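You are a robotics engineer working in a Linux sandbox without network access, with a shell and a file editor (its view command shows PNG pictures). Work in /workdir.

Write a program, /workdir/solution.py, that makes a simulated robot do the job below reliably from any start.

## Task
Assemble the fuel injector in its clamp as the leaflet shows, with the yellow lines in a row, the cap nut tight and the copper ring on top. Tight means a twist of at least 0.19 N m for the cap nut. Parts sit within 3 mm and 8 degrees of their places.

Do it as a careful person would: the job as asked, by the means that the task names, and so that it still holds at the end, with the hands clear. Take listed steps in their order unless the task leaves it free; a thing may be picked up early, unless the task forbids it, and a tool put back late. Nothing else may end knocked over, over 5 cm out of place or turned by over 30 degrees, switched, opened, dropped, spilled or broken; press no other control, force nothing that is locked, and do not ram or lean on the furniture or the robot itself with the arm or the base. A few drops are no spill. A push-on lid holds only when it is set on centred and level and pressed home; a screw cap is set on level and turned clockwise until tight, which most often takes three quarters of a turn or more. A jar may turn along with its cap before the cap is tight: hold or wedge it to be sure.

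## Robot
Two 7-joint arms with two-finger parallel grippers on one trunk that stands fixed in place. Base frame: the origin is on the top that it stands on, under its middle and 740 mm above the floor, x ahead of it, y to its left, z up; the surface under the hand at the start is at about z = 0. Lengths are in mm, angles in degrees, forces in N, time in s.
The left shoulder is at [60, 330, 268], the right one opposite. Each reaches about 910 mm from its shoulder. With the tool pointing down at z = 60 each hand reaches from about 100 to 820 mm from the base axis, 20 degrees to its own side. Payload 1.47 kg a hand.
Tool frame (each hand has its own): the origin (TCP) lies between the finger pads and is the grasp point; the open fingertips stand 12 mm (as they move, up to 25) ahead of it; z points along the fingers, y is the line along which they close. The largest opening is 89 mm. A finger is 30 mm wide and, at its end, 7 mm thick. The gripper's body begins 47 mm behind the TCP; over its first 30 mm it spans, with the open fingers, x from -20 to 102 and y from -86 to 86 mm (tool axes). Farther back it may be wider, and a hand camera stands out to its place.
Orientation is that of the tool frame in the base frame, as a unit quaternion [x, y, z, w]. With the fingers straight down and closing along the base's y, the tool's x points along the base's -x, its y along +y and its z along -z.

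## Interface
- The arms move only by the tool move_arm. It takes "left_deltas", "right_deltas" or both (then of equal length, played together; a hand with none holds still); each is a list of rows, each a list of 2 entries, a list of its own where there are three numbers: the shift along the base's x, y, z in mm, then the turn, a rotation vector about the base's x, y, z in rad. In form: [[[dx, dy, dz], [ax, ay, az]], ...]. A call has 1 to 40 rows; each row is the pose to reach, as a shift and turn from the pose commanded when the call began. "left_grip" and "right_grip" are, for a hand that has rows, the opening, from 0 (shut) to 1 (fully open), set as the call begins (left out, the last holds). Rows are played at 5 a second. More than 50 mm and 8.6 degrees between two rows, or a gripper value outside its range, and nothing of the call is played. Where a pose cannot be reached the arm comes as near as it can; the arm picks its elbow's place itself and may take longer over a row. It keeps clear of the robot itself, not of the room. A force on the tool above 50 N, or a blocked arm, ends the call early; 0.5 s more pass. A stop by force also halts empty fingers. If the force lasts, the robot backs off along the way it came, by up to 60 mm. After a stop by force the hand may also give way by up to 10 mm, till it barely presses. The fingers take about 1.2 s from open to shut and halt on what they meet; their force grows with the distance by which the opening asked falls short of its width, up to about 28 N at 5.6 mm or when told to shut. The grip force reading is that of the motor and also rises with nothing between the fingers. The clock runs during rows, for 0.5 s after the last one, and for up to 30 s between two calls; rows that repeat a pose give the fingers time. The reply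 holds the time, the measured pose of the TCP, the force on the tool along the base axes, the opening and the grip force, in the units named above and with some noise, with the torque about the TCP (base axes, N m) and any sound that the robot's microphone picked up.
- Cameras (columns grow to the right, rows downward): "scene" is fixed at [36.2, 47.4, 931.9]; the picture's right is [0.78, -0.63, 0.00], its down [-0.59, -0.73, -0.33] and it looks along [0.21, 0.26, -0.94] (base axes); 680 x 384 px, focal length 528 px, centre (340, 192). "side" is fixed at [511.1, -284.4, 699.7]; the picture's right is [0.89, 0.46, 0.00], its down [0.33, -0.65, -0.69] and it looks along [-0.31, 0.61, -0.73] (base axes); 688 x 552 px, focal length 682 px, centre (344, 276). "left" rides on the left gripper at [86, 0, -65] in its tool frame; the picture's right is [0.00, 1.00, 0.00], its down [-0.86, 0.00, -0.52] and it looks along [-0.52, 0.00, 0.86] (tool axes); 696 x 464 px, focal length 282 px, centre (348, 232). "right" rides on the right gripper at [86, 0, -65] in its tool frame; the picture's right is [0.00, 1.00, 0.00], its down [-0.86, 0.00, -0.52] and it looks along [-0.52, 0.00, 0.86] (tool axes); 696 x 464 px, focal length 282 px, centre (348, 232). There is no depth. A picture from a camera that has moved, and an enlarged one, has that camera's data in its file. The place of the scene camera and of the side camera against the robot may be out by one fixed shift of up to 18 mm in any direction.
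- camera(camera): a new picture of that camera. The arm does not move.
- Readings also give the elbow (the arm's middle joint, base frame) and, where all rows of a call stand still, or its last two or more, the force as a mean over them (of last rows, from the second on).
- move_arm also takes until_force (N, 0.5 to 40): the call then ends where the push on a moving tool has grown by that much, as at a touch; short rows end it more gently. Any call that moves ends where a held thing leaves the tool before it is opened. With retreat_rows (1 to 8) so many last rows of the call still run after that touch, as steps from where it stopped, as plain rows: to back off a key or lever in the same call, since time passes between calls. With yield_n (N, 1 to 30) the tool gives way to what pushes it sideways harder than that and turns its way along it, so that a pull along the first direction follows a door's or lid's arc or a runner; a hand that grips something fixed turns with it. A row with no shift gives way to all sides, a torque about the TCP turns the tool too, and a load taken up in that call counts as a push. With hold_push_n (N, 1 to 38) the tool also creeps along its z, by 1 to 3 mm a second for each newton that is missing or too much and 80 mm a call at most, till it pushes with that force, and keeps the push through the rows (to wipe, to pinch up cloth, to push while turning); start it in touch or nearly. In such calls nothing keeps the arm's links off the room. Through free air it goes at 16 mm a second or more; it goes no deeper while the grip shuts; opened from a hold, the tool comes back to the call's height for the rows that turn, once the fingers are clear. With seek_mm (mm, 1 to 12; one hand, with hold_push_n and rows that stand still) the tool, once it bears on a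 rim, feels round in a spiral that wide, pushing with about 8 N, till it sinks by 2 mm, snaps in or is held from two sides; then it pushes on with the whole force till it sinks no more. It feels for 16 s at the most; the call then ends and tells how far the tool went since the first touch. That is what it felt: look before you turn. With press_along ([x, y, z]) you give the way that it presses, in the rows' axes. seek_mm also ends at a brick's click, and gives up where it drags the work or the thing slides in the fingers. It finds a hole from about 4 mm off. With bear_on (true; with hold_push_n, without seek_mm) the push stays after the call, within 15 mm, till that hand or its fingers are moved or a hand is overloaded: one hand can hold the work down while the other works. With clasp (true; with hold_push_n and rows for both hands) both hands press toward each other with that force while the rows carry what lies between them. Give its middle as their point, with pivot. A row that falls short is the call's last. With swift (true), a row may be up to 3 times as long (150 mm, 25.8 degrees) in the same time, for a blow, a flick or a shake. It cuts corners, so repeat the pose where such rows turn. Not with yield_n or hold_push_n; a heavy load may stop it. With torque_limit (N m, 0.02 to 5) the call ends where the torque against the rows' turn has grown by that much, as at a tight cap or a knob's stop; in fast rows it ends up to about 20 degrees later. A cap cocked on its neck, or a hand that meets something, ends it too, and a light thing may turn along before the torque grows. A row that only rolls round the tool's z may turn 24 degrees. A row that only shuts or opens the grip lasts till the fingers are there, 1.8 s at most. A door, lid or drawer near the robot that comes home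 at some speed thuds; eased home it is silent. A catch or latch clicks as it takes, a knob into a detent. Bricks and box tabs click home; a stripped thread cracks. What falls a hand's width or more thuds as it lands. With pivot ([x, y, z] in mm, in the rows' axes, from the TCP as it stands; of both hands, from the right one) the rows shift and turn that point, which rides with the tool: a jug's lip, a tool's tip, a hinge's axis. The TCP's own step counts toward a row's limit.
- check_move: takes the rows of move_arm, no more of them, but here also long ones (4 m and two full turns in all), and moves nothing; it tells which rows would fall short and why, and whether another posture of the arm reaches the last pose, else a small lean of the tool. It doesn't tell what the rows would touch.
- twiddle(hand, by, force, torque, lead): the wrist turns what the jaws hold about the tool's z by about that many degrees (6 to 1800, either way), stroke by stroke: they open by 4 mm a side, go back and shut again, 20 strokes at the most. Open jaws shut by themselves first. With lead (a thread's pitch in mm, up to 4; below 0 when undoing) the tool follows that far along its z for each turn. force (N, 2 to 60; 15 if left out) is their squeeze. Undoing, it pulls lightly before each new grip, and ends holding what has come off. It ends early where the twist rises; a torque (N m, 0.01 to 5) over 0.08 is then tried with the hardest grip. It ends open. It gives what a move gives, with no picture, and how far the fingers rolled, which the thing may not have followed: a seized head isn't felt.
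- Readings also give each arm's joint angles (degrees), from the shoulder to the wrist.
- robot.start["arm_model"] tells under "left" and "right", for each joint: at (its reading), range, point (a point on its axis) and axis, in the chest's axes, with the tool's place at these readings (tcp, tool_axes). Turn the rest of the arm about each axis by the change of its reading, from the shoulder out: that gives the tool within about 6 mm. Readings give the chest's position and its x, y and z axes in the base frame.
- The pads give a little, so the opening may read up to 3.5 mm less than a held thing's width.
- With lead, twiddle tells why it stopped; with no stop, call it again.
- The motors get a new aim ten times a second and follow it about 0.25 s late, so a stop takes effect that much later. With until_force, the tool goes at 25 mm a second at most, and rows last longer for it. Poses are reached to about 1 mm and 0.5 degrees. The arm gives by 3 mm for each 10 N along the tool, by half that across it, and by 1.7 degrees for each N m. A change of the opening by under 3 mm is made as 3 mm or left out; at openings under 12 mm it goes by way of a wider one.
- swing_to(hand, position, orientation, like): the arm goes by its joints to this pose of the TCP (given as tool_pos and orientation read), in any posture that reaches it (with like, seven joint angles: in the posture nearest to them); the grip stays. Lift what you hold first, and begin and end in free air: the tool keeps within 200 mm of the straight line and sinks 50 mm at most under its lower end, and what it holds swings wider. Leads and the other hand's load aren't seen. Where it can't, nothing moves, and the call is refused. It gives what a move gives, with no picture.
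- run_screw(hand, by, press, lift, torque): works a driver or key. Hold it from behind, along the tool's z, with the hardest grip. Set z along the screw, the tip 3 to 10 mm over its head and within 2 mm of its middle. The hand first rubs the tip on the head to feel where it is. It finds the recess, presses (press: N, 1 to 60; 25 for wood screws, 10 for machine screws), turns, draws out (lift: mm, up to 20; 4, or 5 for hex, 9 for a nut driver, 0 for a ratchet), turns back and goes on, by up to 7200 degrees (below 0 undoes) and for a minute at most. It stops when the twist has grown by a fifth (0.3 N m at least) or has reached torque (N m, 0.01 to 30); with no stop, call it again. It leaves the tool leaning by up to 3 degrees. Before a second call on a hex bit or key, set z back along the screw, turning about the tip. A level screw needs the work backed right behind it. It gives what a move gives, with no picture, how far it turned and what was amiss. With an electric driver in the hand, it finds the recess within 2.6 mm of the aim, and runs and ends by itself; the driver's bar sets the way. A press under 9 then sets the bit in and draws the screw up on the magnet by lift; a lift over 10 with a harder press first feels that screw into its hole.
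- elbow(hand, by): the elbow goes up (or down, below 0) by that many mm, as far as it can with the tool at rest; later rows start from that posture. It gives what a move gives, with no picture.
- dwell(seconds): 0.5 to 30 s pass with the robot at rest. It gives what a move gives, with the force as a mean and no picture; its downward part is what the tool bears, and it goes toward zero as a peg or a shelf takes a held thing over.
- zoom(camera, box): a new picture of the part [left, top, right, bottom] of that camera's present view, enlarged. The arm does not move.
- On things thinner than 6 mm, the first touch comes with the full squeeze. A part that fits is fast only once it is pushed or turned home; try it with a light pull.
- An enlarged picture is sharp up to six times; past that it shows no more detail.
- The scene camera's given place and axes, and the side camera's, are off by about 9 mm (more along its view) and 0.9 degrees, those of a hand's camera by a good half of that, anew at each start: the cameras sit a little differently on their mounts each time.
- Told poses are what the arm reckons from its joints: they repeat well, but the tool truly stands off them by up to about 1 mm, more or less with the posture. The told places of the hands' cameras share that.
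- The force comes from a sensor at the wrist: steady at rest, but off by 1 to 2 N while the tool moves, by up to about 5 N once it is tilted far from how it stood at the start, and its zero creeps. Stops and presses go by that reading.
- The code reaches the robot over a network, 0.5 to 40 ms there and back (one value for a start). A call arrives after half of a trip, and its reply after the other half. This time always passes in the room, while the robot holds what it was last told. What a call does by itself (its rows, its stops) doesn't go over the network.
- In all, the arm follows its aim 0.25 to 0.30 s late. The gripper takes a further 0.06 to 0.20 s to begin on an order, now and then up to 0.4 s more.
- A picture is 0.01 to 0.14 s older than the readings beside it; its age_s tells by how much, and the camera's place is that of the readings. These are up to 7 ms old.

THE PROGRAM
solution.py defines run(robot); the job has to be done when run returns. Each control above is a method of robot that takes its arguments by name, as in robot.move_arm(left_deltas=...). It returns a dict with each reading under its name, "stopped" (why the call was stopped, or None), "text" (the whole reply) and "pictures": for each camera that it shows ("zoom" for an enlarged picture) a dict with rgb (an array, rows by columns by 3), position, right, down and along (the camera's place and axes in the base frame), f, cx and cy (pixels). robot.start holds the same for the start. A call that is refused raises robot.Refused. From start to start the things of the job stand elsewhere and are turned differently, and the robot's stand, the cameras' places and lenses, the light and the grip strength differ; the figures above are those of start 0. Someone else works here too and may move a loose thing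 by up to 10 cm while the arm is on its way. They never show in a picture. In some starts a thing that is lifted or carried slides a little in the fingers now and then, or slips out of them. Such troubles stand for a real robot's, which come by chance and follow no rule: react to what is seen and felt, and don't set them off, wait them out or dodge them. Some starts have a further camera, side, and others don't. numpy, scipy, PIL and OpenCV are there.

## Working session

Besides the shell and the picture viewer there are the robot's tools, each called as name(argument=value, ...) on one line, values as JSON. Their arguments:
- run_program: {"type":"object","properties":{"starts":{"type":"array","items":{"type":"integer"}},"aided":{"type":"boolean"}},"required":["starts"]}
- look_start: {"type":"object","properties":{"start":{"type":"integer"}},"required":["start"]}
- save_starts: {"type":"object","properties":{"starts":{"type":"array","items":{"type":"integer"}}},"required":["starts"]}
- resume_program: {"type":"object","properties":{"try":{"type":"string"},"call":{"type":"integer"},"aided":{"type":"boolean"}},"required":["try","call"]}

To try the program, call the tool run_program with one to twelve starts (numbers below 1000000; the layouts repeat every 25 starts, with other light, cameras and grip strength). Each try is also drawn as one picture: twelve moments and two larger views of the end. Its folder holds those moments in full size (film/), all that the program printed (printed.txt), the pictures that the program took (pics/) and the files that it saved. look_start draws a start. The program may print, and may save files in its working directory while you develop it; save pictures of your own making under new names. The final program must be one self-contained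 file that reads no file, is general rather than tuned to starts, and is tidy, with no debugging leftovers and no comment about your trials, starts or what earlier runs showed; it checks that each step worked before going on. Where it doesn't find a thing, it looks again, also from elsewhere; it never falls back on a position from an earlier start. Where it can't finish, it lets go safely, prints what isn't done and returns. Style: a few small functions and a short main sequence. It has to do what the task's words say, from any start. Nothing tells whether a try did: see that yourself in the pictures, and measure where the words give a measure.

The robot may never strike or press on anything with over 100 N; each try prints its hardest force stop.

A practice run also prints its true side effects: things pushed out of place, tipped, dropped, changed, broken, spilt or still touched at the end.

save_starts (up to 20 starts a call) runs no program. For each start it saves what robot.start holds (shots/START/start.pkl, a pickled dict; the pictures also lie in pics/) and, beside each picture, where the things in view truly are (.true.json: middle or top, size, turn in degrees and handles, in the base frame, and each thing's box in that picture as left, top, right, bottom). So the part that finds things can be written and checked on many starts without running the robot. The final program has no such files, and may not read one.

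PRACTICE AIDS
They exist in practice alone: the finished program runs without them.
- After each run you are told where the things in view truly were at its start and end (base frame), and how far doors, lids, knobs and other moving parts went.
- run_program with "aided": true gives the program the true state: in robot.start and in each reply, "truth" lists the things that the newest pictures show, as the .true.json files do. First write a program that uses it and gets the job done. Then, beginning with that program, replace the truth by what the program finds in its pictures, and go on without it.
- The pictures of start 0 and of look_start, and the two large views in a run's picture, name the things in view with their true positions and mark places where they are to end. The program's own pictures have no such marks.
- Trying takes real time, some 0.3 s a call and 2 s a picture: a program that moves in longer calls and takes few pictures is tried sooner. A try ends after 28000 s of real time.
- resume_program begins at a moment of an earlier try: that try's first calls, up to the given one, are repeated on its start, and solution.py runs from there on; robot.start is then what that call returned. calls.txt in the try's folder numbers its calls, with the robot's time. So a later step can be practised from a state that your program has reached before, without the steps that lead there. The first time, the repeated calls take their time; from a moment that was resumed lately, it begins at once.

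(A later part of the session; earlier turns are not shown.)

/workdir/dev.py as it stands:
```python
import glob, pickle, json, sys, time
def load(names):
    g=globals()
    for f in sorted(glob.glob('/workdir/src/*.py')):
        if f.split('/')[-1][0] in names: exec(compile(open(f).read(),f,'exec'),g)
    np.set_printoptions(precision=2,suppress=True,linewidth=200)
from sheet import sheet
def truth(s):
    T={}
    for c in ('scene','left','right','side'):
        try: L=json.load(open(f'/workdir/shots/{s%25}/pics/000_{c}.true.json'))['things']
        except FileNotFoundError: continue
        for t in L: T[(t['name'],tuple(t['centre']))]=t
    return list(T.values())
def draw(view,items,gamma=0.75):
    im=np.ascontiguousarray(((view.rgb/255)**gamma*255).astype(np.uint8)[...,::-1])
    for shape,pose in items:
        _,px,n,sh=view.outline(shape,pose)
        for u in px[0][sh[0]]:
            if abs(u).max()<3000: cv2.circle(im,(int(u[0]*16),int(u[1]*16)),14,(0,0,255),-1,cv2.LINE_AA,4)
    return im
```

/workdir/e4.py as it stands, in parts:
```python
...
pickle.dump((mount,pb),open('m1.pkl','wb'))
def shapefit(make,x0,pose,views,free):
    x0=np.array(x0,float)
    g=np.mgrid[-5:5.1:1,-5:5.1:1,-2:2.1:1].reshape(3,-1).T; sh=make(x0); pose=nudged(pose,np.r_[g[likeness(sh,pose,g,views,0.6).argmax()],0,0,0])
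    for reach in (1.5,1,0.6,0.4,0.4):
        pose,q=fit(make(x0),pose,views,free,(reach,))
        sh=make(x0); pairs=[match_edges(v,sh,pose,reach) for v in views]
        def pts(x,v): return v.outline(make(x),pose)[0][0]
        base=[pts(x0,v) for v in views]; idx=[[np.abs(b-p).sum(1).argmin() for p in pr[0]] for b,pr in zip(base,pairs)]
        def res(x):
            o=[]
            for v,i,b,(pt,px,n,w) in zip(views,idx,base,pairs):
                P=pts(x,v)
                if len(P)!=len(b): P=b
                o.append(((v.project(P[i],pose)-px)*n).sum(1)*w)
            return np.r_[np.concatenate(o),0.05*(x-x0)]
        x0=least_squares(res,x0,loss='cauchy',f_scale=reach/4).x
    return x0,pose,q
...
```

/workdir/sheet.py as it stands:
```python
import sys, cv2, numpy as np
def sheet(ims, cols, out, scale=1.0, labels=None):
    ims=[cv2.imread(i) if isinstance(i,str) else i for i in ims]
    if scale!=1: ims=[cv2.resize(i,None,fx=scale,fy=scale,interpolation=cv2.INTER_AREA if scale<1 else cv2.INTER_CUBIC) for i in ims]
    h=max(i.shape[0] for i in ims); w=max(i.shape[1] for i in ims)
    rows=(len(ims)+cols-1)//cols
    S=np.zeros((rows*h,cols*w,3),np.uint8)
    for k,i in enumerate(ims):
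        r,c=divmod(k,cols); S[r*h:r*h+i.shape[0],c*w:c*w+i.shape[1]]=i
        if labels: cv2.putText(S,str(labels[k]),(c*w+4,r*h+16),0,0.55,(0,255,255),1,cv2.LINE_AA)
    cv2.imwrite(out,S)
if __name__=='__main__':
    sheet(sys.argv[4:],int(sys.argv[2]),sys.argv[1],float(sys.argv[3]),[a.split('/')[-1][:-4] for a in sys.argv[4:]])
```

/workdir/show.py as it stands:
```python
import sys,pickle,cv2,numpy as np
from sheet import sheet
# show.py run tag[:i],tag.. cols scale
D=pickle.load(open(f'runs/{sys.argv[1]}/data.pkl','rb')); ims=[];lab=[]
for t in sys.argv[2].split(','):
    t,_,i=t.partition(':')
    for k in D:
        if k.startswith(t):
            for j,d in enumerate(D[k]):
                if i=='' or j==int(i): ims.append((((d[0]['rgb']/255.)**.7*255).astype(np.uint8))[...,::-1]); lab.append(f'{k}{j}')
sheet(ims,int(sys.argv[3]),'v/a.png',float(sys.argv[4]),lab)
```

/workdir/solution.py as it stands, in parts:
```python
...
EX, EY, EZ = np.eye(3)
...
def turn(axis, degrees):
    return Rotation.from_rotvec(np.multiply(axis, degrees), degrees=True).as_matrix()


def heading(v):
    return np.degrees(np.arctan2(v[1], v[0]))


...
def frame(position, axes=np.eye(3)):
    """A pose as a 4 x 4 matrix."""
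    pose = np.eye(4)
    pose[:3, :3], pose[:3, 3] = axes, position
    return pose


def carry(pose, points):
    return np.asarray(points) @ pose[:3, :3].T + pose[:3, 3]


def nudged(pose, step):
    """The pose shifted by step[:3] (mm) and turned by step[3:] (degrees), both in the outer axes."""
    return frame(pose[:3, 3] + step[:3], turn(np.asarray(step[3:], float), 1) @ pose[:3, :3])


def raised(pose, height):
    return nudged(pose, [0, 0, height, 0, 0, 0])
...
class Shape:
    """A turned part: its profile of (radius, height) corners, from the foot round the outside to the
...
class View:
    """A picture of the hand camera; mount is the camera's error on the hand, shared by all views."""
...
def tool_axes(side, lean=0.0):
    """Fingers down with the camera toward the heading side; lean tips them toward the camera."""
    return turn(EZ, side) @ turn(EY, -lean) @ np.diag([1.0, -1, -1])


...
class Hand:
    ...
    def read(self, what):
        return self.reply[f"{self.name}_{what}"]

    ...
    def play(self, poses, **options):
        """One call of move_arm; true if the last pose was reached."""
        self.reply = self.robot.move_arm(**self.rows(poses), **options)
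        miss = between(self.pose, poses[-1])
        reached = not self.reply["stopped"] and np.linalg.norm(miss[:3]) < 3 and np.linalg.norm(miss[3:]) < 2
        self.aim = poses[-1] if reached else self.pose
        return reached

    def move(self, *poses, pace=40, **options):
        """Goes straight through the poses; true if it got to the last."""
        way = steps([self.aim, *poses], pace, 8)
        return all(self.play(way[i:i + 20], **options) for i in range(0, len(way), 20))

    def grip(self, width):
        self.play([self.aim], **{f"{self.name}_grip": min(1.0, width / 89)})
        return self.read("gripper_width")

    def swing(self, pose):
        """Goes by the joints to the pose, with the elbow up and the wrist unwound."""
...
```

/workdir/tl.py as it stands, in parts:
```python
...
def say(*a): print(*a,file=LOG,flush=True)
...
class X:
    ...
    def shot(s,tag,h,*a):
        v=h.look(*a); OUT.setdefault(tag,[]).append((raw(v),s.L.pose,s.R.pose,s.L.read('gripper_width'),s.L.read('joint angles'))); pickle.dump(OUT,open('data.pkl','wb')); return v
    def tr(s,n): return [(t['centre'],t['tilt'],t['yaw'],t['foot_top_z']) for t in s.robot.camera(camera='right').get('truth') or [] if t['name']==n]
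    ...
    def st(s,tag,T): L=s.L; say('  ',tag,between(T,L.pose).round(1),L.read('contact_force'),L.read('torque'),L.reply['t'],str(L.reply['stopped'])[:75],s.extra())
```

View /workdir/v/a.png

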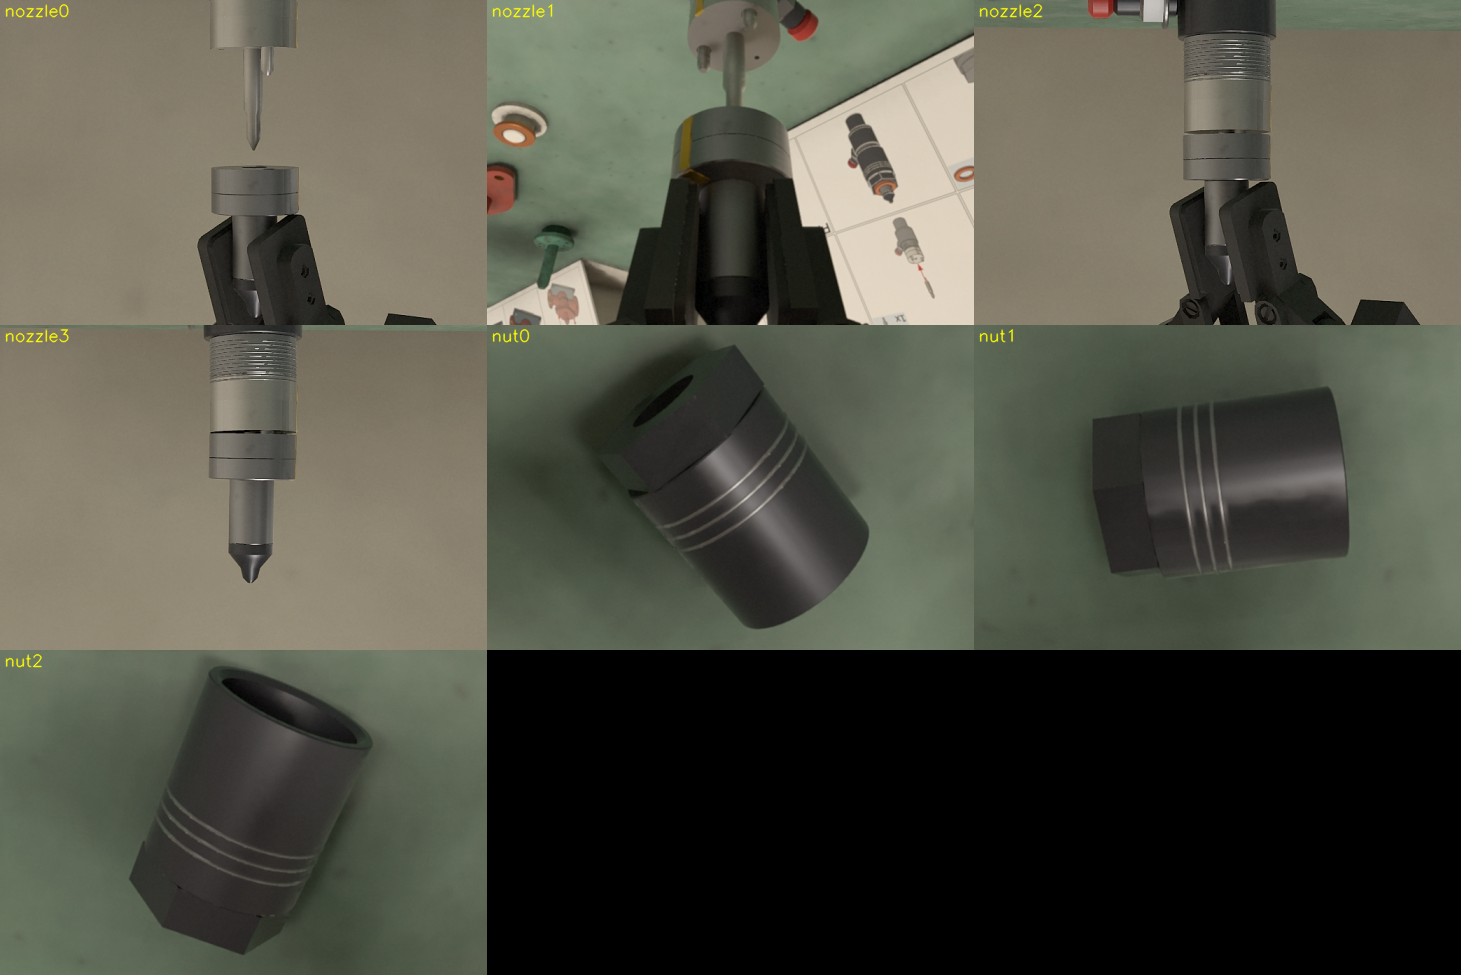

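```bash
cd /workdir
python - <<'EOF'
import dev; dev.load('abcd'); from dev import *
D=pickle.load(open('runs/020_start0/data.pkl','rb')); mount,pb=pickle.load(open('m1.pkl','rb'))
src=open('e4.py').read(); exec(src[src.index('def shapefit'):src.index('F3=')])
views=[View(d[0],mount) for d in D['nut']]
A=turn(EZ,18)@turn(EY,90); p=frame([108,109,22]-A[:,2]*30,A)
mk=lambda x:Shape([(x[0],30),(x[0],0),(x[1],0),(x[1],x[2]),(x[3],x[2]),(x[3],x[2]+.01)])
x,p,q=shapefit(mk,[18.5,22,48,10],p,views,np.eye(6)[[0,1,2,5]]); print(x,p[:3,3],heading(p[:3,2]),q)
views=[View(d[0],mount) for d in pickle.load(open('runs/019_start0/data.pkl','rb'))['nz']]
mk=lambda x:Shape([(0,0),(x[0],0),(x[0],x[1]),(x[2],x[1]),(x[2],x[3]),(3.3,56),(1.2,60),(0,60)])
x,p,q=shapefit(mk,[17.4,18.4,8.85,49],frame([130,230,0]),views,np.eye(6)[[0,1,2]]); print(x,p[:3,3],q)
EOF
tail -8 runs/020_start0/calls.txt
cat > t.py <<'EOF'
def run(robot):
    x=X(robot); L,R,B=x.L,x.R,x.B; name='cap nut'
    R.move(nudged(R.aim,[0,-100,0,0,0,0]))
    N=turn(EZ,18)@turn(EY,90); P=frame([107.7,108.7,22]-N[:,2]*30,N)
    A=tool_axes(198,35); G=frame(carry(P,[0,0,32])-A[:,2]*8,A)
    L.grip(64); L.move(raised(L.aim,100)); L.swing(raised(G,200)); L.move(raised(G,60)); L.move(G,pace=10); x.st('at',G)
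    say(L.grip(0)); held=np.linalg.inv(L.pose)@P; say(held[:3,3]); L.move(raised(L.aim,20),pace=5); L.move(raised(L.aim,250)); say('  ->',x.tr(name))
    A=tool_axes(-130,-55); T=frame(B[:3,3]-A@(held[:3,3]*[1,0,1]),A)
    L.move(raised(T,130)); say('  ->',x.tr(name)); L.move(raised(T,78),pace=15); x.st('above',T); say('  ->',x.tr(name))
    x.shot(name,R,B[:3,3]+[0,0,70],150); x.shot(name,L,B[:3,3]+[0,0,90],120); L.move(raised(T,40),pace=4,until_force=4)
    for z in np.arange(38,-26,-2.):
        L.play([raised(T,z)]*2); L.aim=raised(T,z); x.st(z,T)
        if L.read('contact_force')[2]>5: break
    say('  ->',x.tr(name)); x.shot(name,R,B[:3,3]+[0,0,25],120)
EOF
cat src/*.py tl.py t.py > solution.py
```

```text
[20.   21.91 47.94 10.  ] [78.43 99.72 20.89] 17.618509889682 0.5414201183431953
[17.33 18.39  8.89 48.98] [129.84 229.97  -0.77] 0.6735632183908046
231 292.3 s zoom
232 295.8 s swing_to
233 298.0 s move_arm
234 298.0 s zoom
235 300.2 s move_arm
236 300.2 s zoom
237 302.4 s move_arm
238 302.4 s zoom
```

resume_program(try="020_start0", call=237, aided=true)

```text
start 0: the program ran to its end; ended at 325 s after 21 calls; force stops 1, the hardest at 60 N; side effects: fi nozzle is still touched; picture: runs/021_start0/film.png
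truly, at the start (base frame, mm): spacer sleeve middle [420.0, 277.0, 7.0], turned -21.0 degrees; spring middle [311.0, 501.0, 16.0], turned -36.0 degrees; thrust piece middle [203.0, 150.0, 10.0], turned -31.0 degrees; dowel pin middle [293.0, 373.0, 19.0], turned -80.0 degrees; dowel pin middle [301.0, 323.0, 19.0], turned -80.0 degrees; stop disc middle [250.0, 86.0, 6.0], turned -87.0 degrees; nozzle needle middle [285.0, 422.0, 31.0], turned -80.0 degrees; nozzle middle [130.0, 230.0, 30.0], turned 79.0 degrees; copper ring middle [268.0, -50.0, 18.0], turned -79.0 degrees; cap nut middle [108.0, 109.0, 22.0], turned 108.0 degrees; parts holder middle [321.0, 377.0, 14.0], turned -80.0 degrees; ring peg middle [268.0, -50.0, 11.0], turned -79.0 degrees; injector leaflet middle [564.0, 182.0, 133.0], turned -97.0 degrees; valve bonnet middle [276.0, -201.0, 23.0], turned -95.0 degrees; corroded disc middle [383.0, -251.0, 37.0], turned -95.0 degrees
truly, at the end (base frame, mm): dowel pin middle [289.0, 220.0, 105.0], turned -175.0 degrees; dowel pin middle [286.0, 196.0, 107.0], turned -177.0 degrees; stop disc middle [292.0, 208.0, 106.0], turned -96.0 degrees; nozzle needle middle [292.0, 207.0, 127.0], turned -176.0 degrees; nozzle middle [292.0, 206.0, 142.0], turned -97.0 degrees; copper ring middle [268.0, -50.0, 18.0], turned -79.0 degrees; cap nut middle [169.0, 123.0, 22.0], turned 68.0 degrees; valve bonnet middle [276.0, -201.0, 23.0], turned -95.0 degrees; corroded disc middle [383.0, -251.0, 37.0], turned -95.0 degrees; parts holder middle [321.0, 377.0, 14.0], turned -80.0 degrees; ring peg middle [268.0, -50.0, 11.0], turned -79.0 degrees; injector leaflet middle [564.0, 182.0, 133.0], turned -97.0 degrees
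```

```bash
cd /workdir && ./lg;  python show.py 021_start0 "cap" 3 0.7
```

```text
 at [ 0.1 -0.2 -0.2 -0. -0. -0.1] [0.8, 0.7, -0.7] [-0.1, 0.15, 0.05] 311.1 None 
0.0
[25.92 0.06 26.21]
 -> [([169.0, 123.0, 22.0], 90, 68.0, [-4.0, 48.0])]
 -> [([169.0, 123.0, 22.0], 90, 68.0, [-4.0, 48.0])]
 above [-0.2 -0.7 77.6 -0. 0. 0. ] [1.0, 1.0, 0.6] [-0.17, 0.13, 0.01] 321.0 None 
 -> [([169.0, 123.0, 22.0], 90, 68.0, [-4.0, 48.0])]
 38.0 [ 2.3 -3.4 58.3 0.1 -1.4 0.2] [1.0, 1.8, 1.4] [-0.16, 0.11, -0.01] 323.9 stopped in row 2 (left hand): the force on the tool passed its limit at 60 stops so far: 1, the hardest at 60 N
 36.0 [ 2.4 -3.4 58.2 0. -1.4 0.1] [0.7, 2.7, 6.7] [-0.07, 0.07, -0.01] 324.9 None stops so far: 1, the hardest at 60 N
 -> [([169.0, 123.0, 22.0], 90, 68.0, [-4.0, 48.0])]
```

View /workdir/v/a.png

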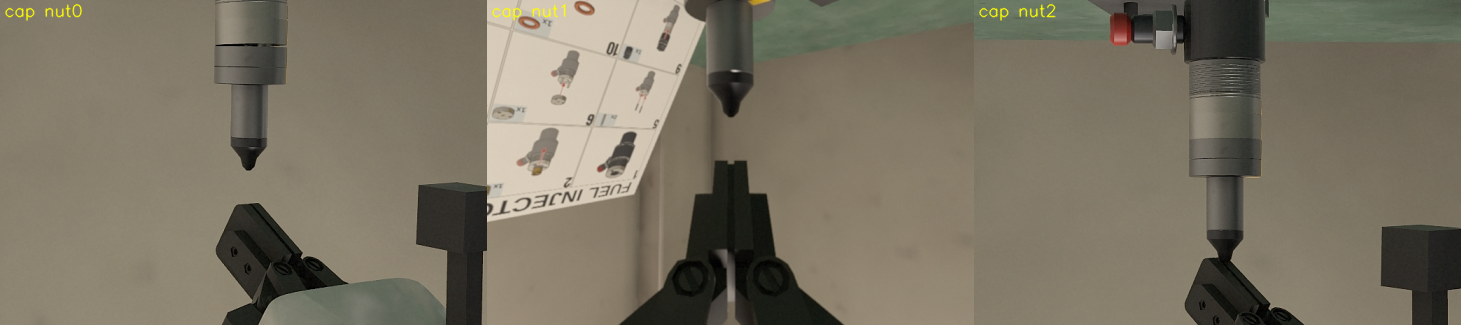

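```bash
cd /workdir && sed -n 238,250p runs/021_start0/calls.txt | tr '\n' ';'
sed -i 's/^    R.move(nudged.*$//; s/N=turn(EZ,18)/N=turn(EZ,-22)/; s/\[107.7,108.7,22\]/[168.6,122.6,22]/; s/tool_axes(198,35)/tool_axes(158,35)/; s/L.move(raised(L.aim,100)); L.swing/L.swing/; s/L.move(raised(T,40),pace=4,until_force=4)/assert L.move(raised(T,40),pace=4,until_force=4)/' t.py; cat src/*.py tl.py t.py > solution.py
```

```text
238 303.6 s move_arm;239 305.0 s move_arm;240 306.1 s move_arm;241 308.0 s swing_to;242 309.3 s move_arm;243 311.1 s move_arm;244 313.1 s move_arm;245 314.6 s move_arm;246 316.6 s move_arm;247 316.6 s camera;248 319.6 s move_arm;249 319.6 s camera;250 321.0 s move_arm;
```

resume_program(try="021_start0", call=246, aided=true)

```text
start 0: the program ran to its end; ended at 363 s after 44 calls; force stops 0; side effects: fi nut is still touched; picture: runs/022_start0/film.png
truly, at the start (base frame, mm): spacer sleeve middle [420.0, 277.0, 7.0], turned -21.0 degrees; spring middle [311.0, 501.0, 16.0], turned -36.0 degrees; thrust piece middle [203.0, 150.0, 10.0], turned -31.0 degrees; dowel pin middle [293.0, 373.0, 19.0], turned -80.0 degrees; dowel pin middle [301.0, 323.0, 19.0], turned -80.0 degrees; stop disc middle [250.0, 86.0, 6.0], turned -87.0 degrees; nozzle needle middle [285.0, 422.0, 31.0], turned -80.0 degrees; nozzle middle [130.0, 230.0, 30.0], turned 79.0 degrees; copper ring middle [268.0, -50.0, 18.0], turned -79.0 degrees; cap nut middle [108.0, 109.0, 22.0], turned 108.0 degrees; parts holder middle [321.0, 377.0, 14.0], turned -80.0 degrees; ring peg middle [268.0, -50.0, 11.0], turned -79.0 degrees; injector leaflet middle [564.0, 182.0, 133.0], turned -97.0 degrees; valve bonnet middle [276.0, -201.0, 23.0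], turned -95.0 degrees; corroded disc middle [383.0, -251.0, 37.0], turned -95.0 degrees
truly, at the end (base frame, mm): stop disc middle [292.0, 209.0, 106.0], turned -95.0 degrees; nozzle middle [292.0, 209.0, 143.0], turned -95.0 degrees; copper ring middle [268.0, -50.0, 18.0], turned -79.0 degrees; cap nut middle [292.0, 209.0, 118.0], turned 129.0 degrees; valve bonnet middle [276.0, -201.0, 23.0], turned -95.0 degrees; corroded disc middle [383.0, -251.0, 37.0], turned -95.0 degrees; parts holder middle [321.0, 377.0, 14.0], turned -80.0 degrees; ring peg middle [268.0, -50.0, 11.0], turned -79.0 degrees; injector leaflet middle [564.0, 182.0, 133.0], turned -97.0 degrees
```

```bash
cd /workdir && ./lg;  python show.py 022_start0 "cap" 3 0.7
```

```text
 at [-0.2 0.7 -0.6 0. -0.1 0.2] [1.4, 0.6, -0.7] [-0.06, 0.22, 0.1] 323.3 None 
43.2
[26.13 -0.21 25.84]
 -> [([169.0, 123.0, 291.0], 90, 69.0, [265.0, 317.0])]
 -> [([292.0, 209.0, 260.0], 1, 129.0, [230.0, 290.0])]
 above [-0.1 -0. 77.8 -0.1 -0.2 0.1] [1.4, 1.3, -2.1] [-0.2, 0.17, 0.02] 333.9 None 
 -> [([292.0, 209.0, 208.0], 1, 129.0, [178.0, 239.0])]
 38.0 [ 0.1 0.3 37.8 -0.2 -0.3 0. ] [0.8, 1.3, -2.1] [-0.21, 0.11, -0.03] 337.6 None 
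 36.0 [ 0.2 0.6 35.7 -0.1 -0.2 0.1] [0.6, 1.2, -2.0] [-0.21, 0.11, -0.05] 338.5 None 
 34.0 [ 0.3 0.7 34.2 -0.1 -0.2 0.1] [0.7, 1.4, -2.0] [-0.23, 0.12, -0.05] 339.5 None 
 32.0 [-0.3 0.2 31.7 -0.2 -0.3 0. ] [0.9, 1.4, -2.1] [-0.21, 0.14, -0.03] 340.5 None 
 30.0 [-0.1 0.5 30.1 -0.2 -0.3 0. ] [1.2, 1.6, -2.3] [-0.21, 0.14, -0.02] 341.4 None 
 28.0 [ 0.8 0.3 27.6 -0.2 -0.3 0. ] [1.3, 1.2, -2.2] [-0.18, 0.15, 0.02] 342.4 None 
 26.0 [ 0.4 -0.1 26.2 -0.2 -0.3 0. ] [1.0, 1.5, -2.0] [-0.23, 0.14, -0.02] 343.4 None 
 24.0 [ 0.3 -0.1 23.6 -0.2 -0.3 0. ] [1.3, 1.0, -1.9] [-0.2, 0.18, 0.04] 344.3 None 
 22.0 [ 0.5 0.4 22.1 -0.2 -0.3 0. ] [1.2, 1.4, -2.0] [-0.22, 0.16, 0.0] 345.3 None 
 20.0 [ 0.7 0.1 19.7 -0.2 -0.3 0. ] [0.9, 1.4, -1.7] [-0.25, 0.15, -0.03] 346.3 None 
 18.0 [ 0.7 0.4 18.1 -0.2 -0.3 0. ] [1.2, 1.4, -1.9] [-0.24, 0.17, -0.01] 347.2 None 
 16.0 [ 0.3 0.3 15.4 -0.1 -0.2 0.1] [0.9, 1.2, -2.3] [-0.19, 0.12, -0.02] 348.2 None 
 14.0 [ 0.1 0.6 13.9 -0.2 -0.3 0. ] [0.7, 1.4, -2.2] [-0.2, 0.11, -0.05] 349.2 None 
 12.0 [ 0.7 0.7 11.6 -0.2 -0.3 0. ] [0.9, 1.5, -1.8] [-0.25, 0.14, -0.05] 350.1 None 
 10.0 [-0.1 -0.2 9.9 -0.2 -0.3 0. ] [1.2, 2.0, -1.7] [-0.26, 0.16, -0.04] 351.1 None 
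 8.0 [ 0.4 0.3 7.7 -0.1 -0.2 0.1] [0.9, 1.4, -2.1] [-0.21, 0.12, -0.04] 352.1 None 
 6.0 [ 0.5 0.3 6.1 -0.2 -0.3 0. ] [1.0, 1.3, -1.9] [-0.24, 0.15, -0.02] 353.1 None 
 4.0 [ 0.7 0.3 3.5 -0.2 -0.3 0. ] [1.2, 0.9, -2.0] [-0.2, 0.15, 0.02] 354.0 None 
 2.0 [ 0.2 0.2 2.1 -0.2 -0.3 0. ] [1.2, 1.8, -2.0] [-0.21, 0.13, -0.02] 355.0 None 
 0.0 [ 0.5 0.2 -0.5 -0.1 -0.2 0.1] [1.1, 1.4, -2.3] [-0.19, 0.12, -0.01] 356.0 None 
 -2.0 [ 0.7 0.3 -1.9 -0.2 -0.3 0. ] [0.8, 1.0, -2.2] [-0.19, 0.11, -0.02] 356.9 None 
 -4.0 [ 0.2 -0. -4.3 -0.2 -0.3 0. ] [1.0, 1.6, -2.3] [-0.2, 0.11, -0.03] 357.9 None 
 -6.0 [ 0.4 0.1 -6.3 -0.2 -0.3 0. ] [0.8, 1.2, -2.2] [-0.19, 0.11, -0.03] 358.9 None 
 -8.0 [ 0.6 0.4 -7.9 -0.2 -0.3 0. ] [0.9, 1.4, -1.9] [-0.26, 0.15, -0.04] 359.8 None 
 -10.0 [ -0.1 0.1 -10.3 -0.1 -0.2 0.1] [1.0, 1.6, -2.3] [-0.2, 0.11, -0.03] 360.8 None 
 -12.0 [ 0. -0. -11.8 0.1 0.1 -0. ] [3.8, -1.3, -5.5] [0.34, 0.54, 0.0] 361.8 None 
 -14.0 [ 0. -0. -11.9 0.3 0. 0. ] [-0.5, 3.4, 7.7] [-0.33, 0.23, -0.02] 362.7 None 
 -> [([292.0, 209.0, 118.0], 0, 129.0, [88.0, 148.0])]
```

View /workdir/v/a.png

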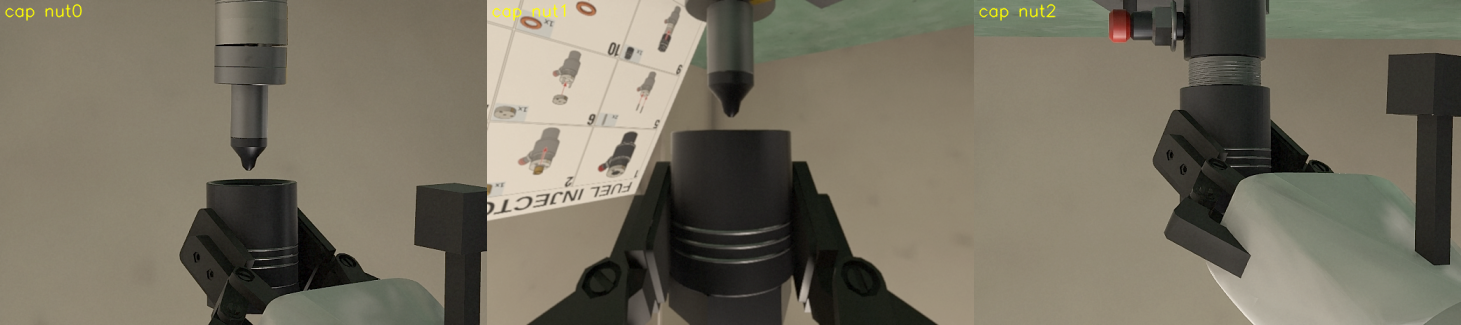

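```bash
cd /workdir && tail -3 runs/022_start0/calls.txt
cat > t.py <<'EOF'
def run(robot):
    x=X(robot); L,R,B=x.L,x.R,x.B; name='cap nut'
    L.grip(66); L.move(nudged(L.aim,np.r_[-60*L.aim[:3,2],0,0,0]),pace=10); L.move(raised(L.aim,80))
    T=frame(B[:3,3]+[0,0,37],tool_axes(-28)); L.move(raised(T,90)); L.move(T,pace=10); x.st('at',T)
    for i in range(8):
        L.reply=robot.twiddle(hand='left',by=180,force=25,torque=0.3,lead=1.5); L.aim=L.pose; x.st(i,T); say('  ->',x.tr(name),L.read('gripper_width'),{k:v for k,v in L.reply.items() if not k.startswith(('left_','right_','chest','truth','text','pictures','left joints'))})
        if 'no stop' not in L.reply['text'] and i>1 and L.reply['stopped']: break
    x.shot(name,R,B[:3,3]+[0,0,25],120)
EOF
cat src/*.py tl.py t.py > solution.py
```

```text
288 362.7 s move_arm
289 362.8 s camera
290 362.8 s zoom
```

resume_program(try="022_start0", call=288, aided=true)

```text
start 0: the program ran to its end; ended at 516 s after 22 calls; force stops 0; side effects: none; picture: runs/023_start0/film.png
truly, at the start (base frame, mm): spacer sleeve middle [420.0, 277.0, 7.0], turned -21.0 degrees; spring middle [311.0, 501.0, 16.0], turned -36.0 degrees; thrust piece middle [203.0, 150.0, 10.0], turned -31.0 degrees; dowel pin middle [293.0, 373.0, 19.0], turned -80.0 degrees; dowel pin middle [301.0, 323.0, 19.0], turned -80.0 degrees; stop disc middle [250.0, 86.0, 6.0], turned -87.0 degrees; nozzle needle middle [285.0, 422.0, 31.0], turned -80.0 degrees; nozzle middle [130.0, 230.0, 30.0], turned 79.0 degrees; copper ring middle [268.0, -50.0, 18.0], turned -79.0 degrees; cap nut middle [108.0, 109.0, 22.0], turned 108.0 degrees; parts holder middle [321.0, 377.0, 14.0], turned -80.0 degrees; ring peg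 middle [268.0, -50.0, 11.0], turned -79.0 degrees; injector leaflet middle [564.0, 182.0, 133.0], turned -97.0 degrees; valve bonnet middle [276.0, -201.0, 23.0], turned -95.0 degrees; corroded disc middle [383.0, -251.0, 37.0], turned -95.0 degrees
truly, at the end (base frame, mm): stop disc middle [292.0, 209.0, 106.0], turned -100.0 degrees; nozzle middle [292.0, 208.0, 142.0], turned -104.0 degrees; copper ring middle [268.0, -50.0, 18.0], turned -79.0 degrees; cap nut middle [292.0, 209.0, 112.0], turned 137.0 degrees; valve bonnet middle [276.0, -201.0, 23.0], turned -95.0 degrees; corroded disc middle [383.0, -251.0, 37.0], turned -95.0 degrees; parts holder middle [321.0, 377.0, 14.0], turned -80.0 degrees; injector leaflet middle [564.0, 182.0, 133.0], turned -97.0 degrees; ring peg middle [268.0, -50.0, 11.0], turned -79.0 degrees
```

```bash
cd /workdir && ./lg 500
```

```text
 at [ 0.1 0.4 -2.4 0.2 -0.3 0.2] [0.0, 0.2, -0.2] [-0.03, 0.01, 0.0] 374.2 None 
 0 [ 1.2 -0.6 -2.2 0.2 0.1 -179.9] [0.0, 0.4, -0.1] [-0.06, 0.0, 0.0] 383.4 None fingers rolled: 180.0 | strokes: 2
 -> [([292.0, 209.0, 118.0], 0, -51.0, [88.0, 148.0])] 66.8 {'stopped': None, 't': 383.4, 'fingers rolled': 180.0, 'strokes': 2}
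 1 [ 0.2 0.1 -2. 0.5 -0.1 -179.7] [0.1, 0.2, 0.0] [-0.03, 0.02, 0.0] 401.2 None fingers rolled: 180.0 | strokes: 2
 -> [([292.0, 209.0, 117.0], 0, 129.0, [87.0, 147.0])] 66.8 {'stopped': None, 't': 401.2, 'fingers rolled': 180.0, 'strokes': 2}
 2 [ 0.4 0.2 -2.4 0.4 -0.5 -179.7] [0.1, 0.2, -0.2] [-0.03, 0.01, 0.01] 419.3 None fingers rolled: 180.0 | strokes: 2
 -> [([292.0, 209.0, 116.0], 0, -51.0, [86.0, 146.0])] 66.8 {'stopped': None, 't': 419.3, 'fingers rolled': 180.0, 'strokes': 2}
 3 [ 0.2 0.2 -3.3 0.2 -0. -179.9] [0.3, 0.2, -0.1] [-0.03, 0.04, 0.01] 437.3 None fingers rolled: 180.0 | strokes: 2
 -> [([292.0, 209.0, 115.0], 0, 129.0, [85.0, 145.0])] 66.8 {'stopped': None, 't': 437.3, 'fingers rolled': 180.0, 'strokes': 2}
 4 [ 0.5 -0.1 -4. 0.3 -0.1 -179.9] [0.2, 0.4, 0.1] [-0.07, 0.02, 0.0] 454.8 None fingers rolled: 180.0 | strokes: 2
 -> [([292.0, 209.0, 115.0], 0, -51.0, [85.0, 145.0])] 66.8 {'stopped': None, 't': 454.8, 'fingers rolled': 180.0, 'strokes': 2}
 5 [ 0.5 0. -3.8 -0.2 -0.1 179.8] [0.4, 0.3, -0.4] [-0.05, 0.07, 0.01] 472.2 None fingers rolled: 180.0 | strokes: 2
 -> [([292.0, 209.0, 114.0], 0, 129.0, [84.0, 144.0])] 66.8 {'stopped': None, 't': 472.2, 'fingers rolled': 180.0, 'strokes': 2}
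 6 [ 1.2 -0.3 -3.3 -0.1 0.2 180. ] [0.0, 0.2, 0.1] [-0.04, 0.0, 0.01] 489.7 None fingers rolled: 180.0 | strokes: 2
 -> [([292.0, 209.0, 113.0], 0, -50.0, [83.0, 143.0])] 66.8 {'stopped': None, 't': 489.7, 'fingers rolled': 180.0, 'strokes': 2}
 7 [ 0.5 0.2 -3.2 0.3 0.2 -117.6] [0.3, 0.2, -0.1] [-0.03, 0.04, 0.02] 516.2 the twist at the wrist rose to the torque asked for fingers rolled: 129.0 | strokes: 3
 -> [([292.0, 209.0, 112.0], 0, 137.0, [82.0, 142.0])] 66.0 {'stopped': 'the twist at the wrist rose to the torque asked for', 't': 516.2, 'fingers rolled': 129.0, 'strokes': 3}
```

```bash
cd /workdir
python - <<'EOF'
import dev; from dev import *
import numpy as np
for s in range(25):
    T=truth(s); g=lambda n:[t for t in T if t['name']==n]
    o=[]
    for n in ('cap nut',):
        for t in g(n):
            c=np.array(t['centre']); d=c[:2]-[60,330]; b=np.degrees(np.arctan2(d[1],d[0])); o.append(f"nut r{np.hypot(*d):.0f} b{b:.0f} hexspin{(t['yaw']-90-b+180)%360-180:.0f}")
    o.append(' '.join(f"{t['name'][:6]}:{np.hypot(t['centre'][0]-60,t['centre'][1]-330):.0f}" for t in T if np.hypot(t['centre'][0]-60,t['centre'][1]-330)<185 and t['name']!='cap nut'))
    o.append('far '+' '.join(f"{t['name'][:6]}:{np.hypot(t['centre'][0]-60,t['centre'][1]-330):.0f}" for t in T if np.hypot(t['centre'][0]-60,t['centre'][1]-330)>480 and t['name'] in('spacer sleeve','spring','thrust piece','dowel pin','stop disc','nozzle','copper ring')))
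    print(s,*o,[t['size'][2] for n in ('nozzle','spring','stop disc') for t in g(n)],[t['foot_top_z'][0] for t in g('ring peg')])
EOF
```

```text
0 nut r226 b-78 hexspin96 nozzle:122 far  [60.0, 31.0, 12.0] [0.0]
1 nut r128 b15 hexspin-82 thrust:170 far  [60.0, 31.0, 12.0] []
2 nut r419 b-77 hexspin-123 spring:180 far  [60.0, 31.0, 12.0] [0.0]
3 nut r250 b-21 hexspin138 spacer:165 nozzle:95 far  [60.0, 31.0, 12.0] [0.0]
4 nut r583 b-54 hexspin-180  far  [60.0, 31.0, 12.0] [0.0]
5 nut r294 b-78 hexspin36 spring:105 nozzle:108 far  [60.0, 31.0, 12.0] [0.0]
6 nut r401 b-19 hexspin-77 nozzle:119 far  [60.0, 31.0, 12.0] [0.0]
7 nut r392 b-19 hexspin-91 stop d:129 copper:112 far  [60.0, 31.0, 12.0] []
8 nut r115 b-26 hexspin-149  far  [60.0, 31.0, 12.0] []
9 nut r212 b-45 hexspin-27 thrust:179 far  [60.0, 31.0, 12.0] [0.0]
10 nut r215 b-14 hexspin29 dowel :160 copper:141 far  [60.0, 31.0, 12.0] []
11 nut r532 b-45 hexspin-79 thrust:130 far  [60.0, 31.0, 12.0] [0.0]
12 nut r340 b-67 hexspin175 thrust:169 dowel :134 dowel :149 nozzle:138 parts :162 far  [60.0, 31.0, 12.0] [0.0]
13 nut r267 b-43 hexspin-30 nozzle:130 far  [60.0, 31.0, 12.0] [0.0]
14 nut r308 b-40 hexspin158 stop d:150 far  [60.0, 31.0, 12.0] [0.0]
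15 nut r407 b-18 hexspin121 stop d:155 nozzle:182 far  [60.0, 31.0, 12.0] [0.0]
16 nut r289 b-44 hexspin108  far spacer:481 thrust:512 [60.0, 31.0, 12.0] [0.0]
17 nut r451 b-26 hexspin-110 thrust:166 far  [60.0, 31.0, 12.0] [0.0]
18 nut r156 b-33 hexspin3 dowel :175 nozzle:137 far  [60.0, 31.0, 12.0] [0.0]
19 nut r123 b25 hexspin14  far  [60.0, 31.0, 12.0] [0.0]
20 nut r340 b13 hexspin139 thrust:156 stop d:152 far  [60.0, 31.0, 12.0] [0.0]
21 nut r254 b-74 hexspin-88 spring:128 far  [60.0, 31.0, 12.0] [0.0]
22 nut r144 b-25 hexspin63 spring:155 far  [60.0, 31.0, 12.0] [0.0]
23 nut r148 b-23 hexspin-76 dowel :167 far  [60.0, 31.0, 12.0] []
24 nut r140 b-57 hexspin-24 stop d:104 nozzle:131 far  [60.0, 31.0, 12.0] [0.0]
```

```bash
cd /workdir
python show.py 011_start0 "ring,pins,thrust" 3 0.6
```

```text
(no output)
```

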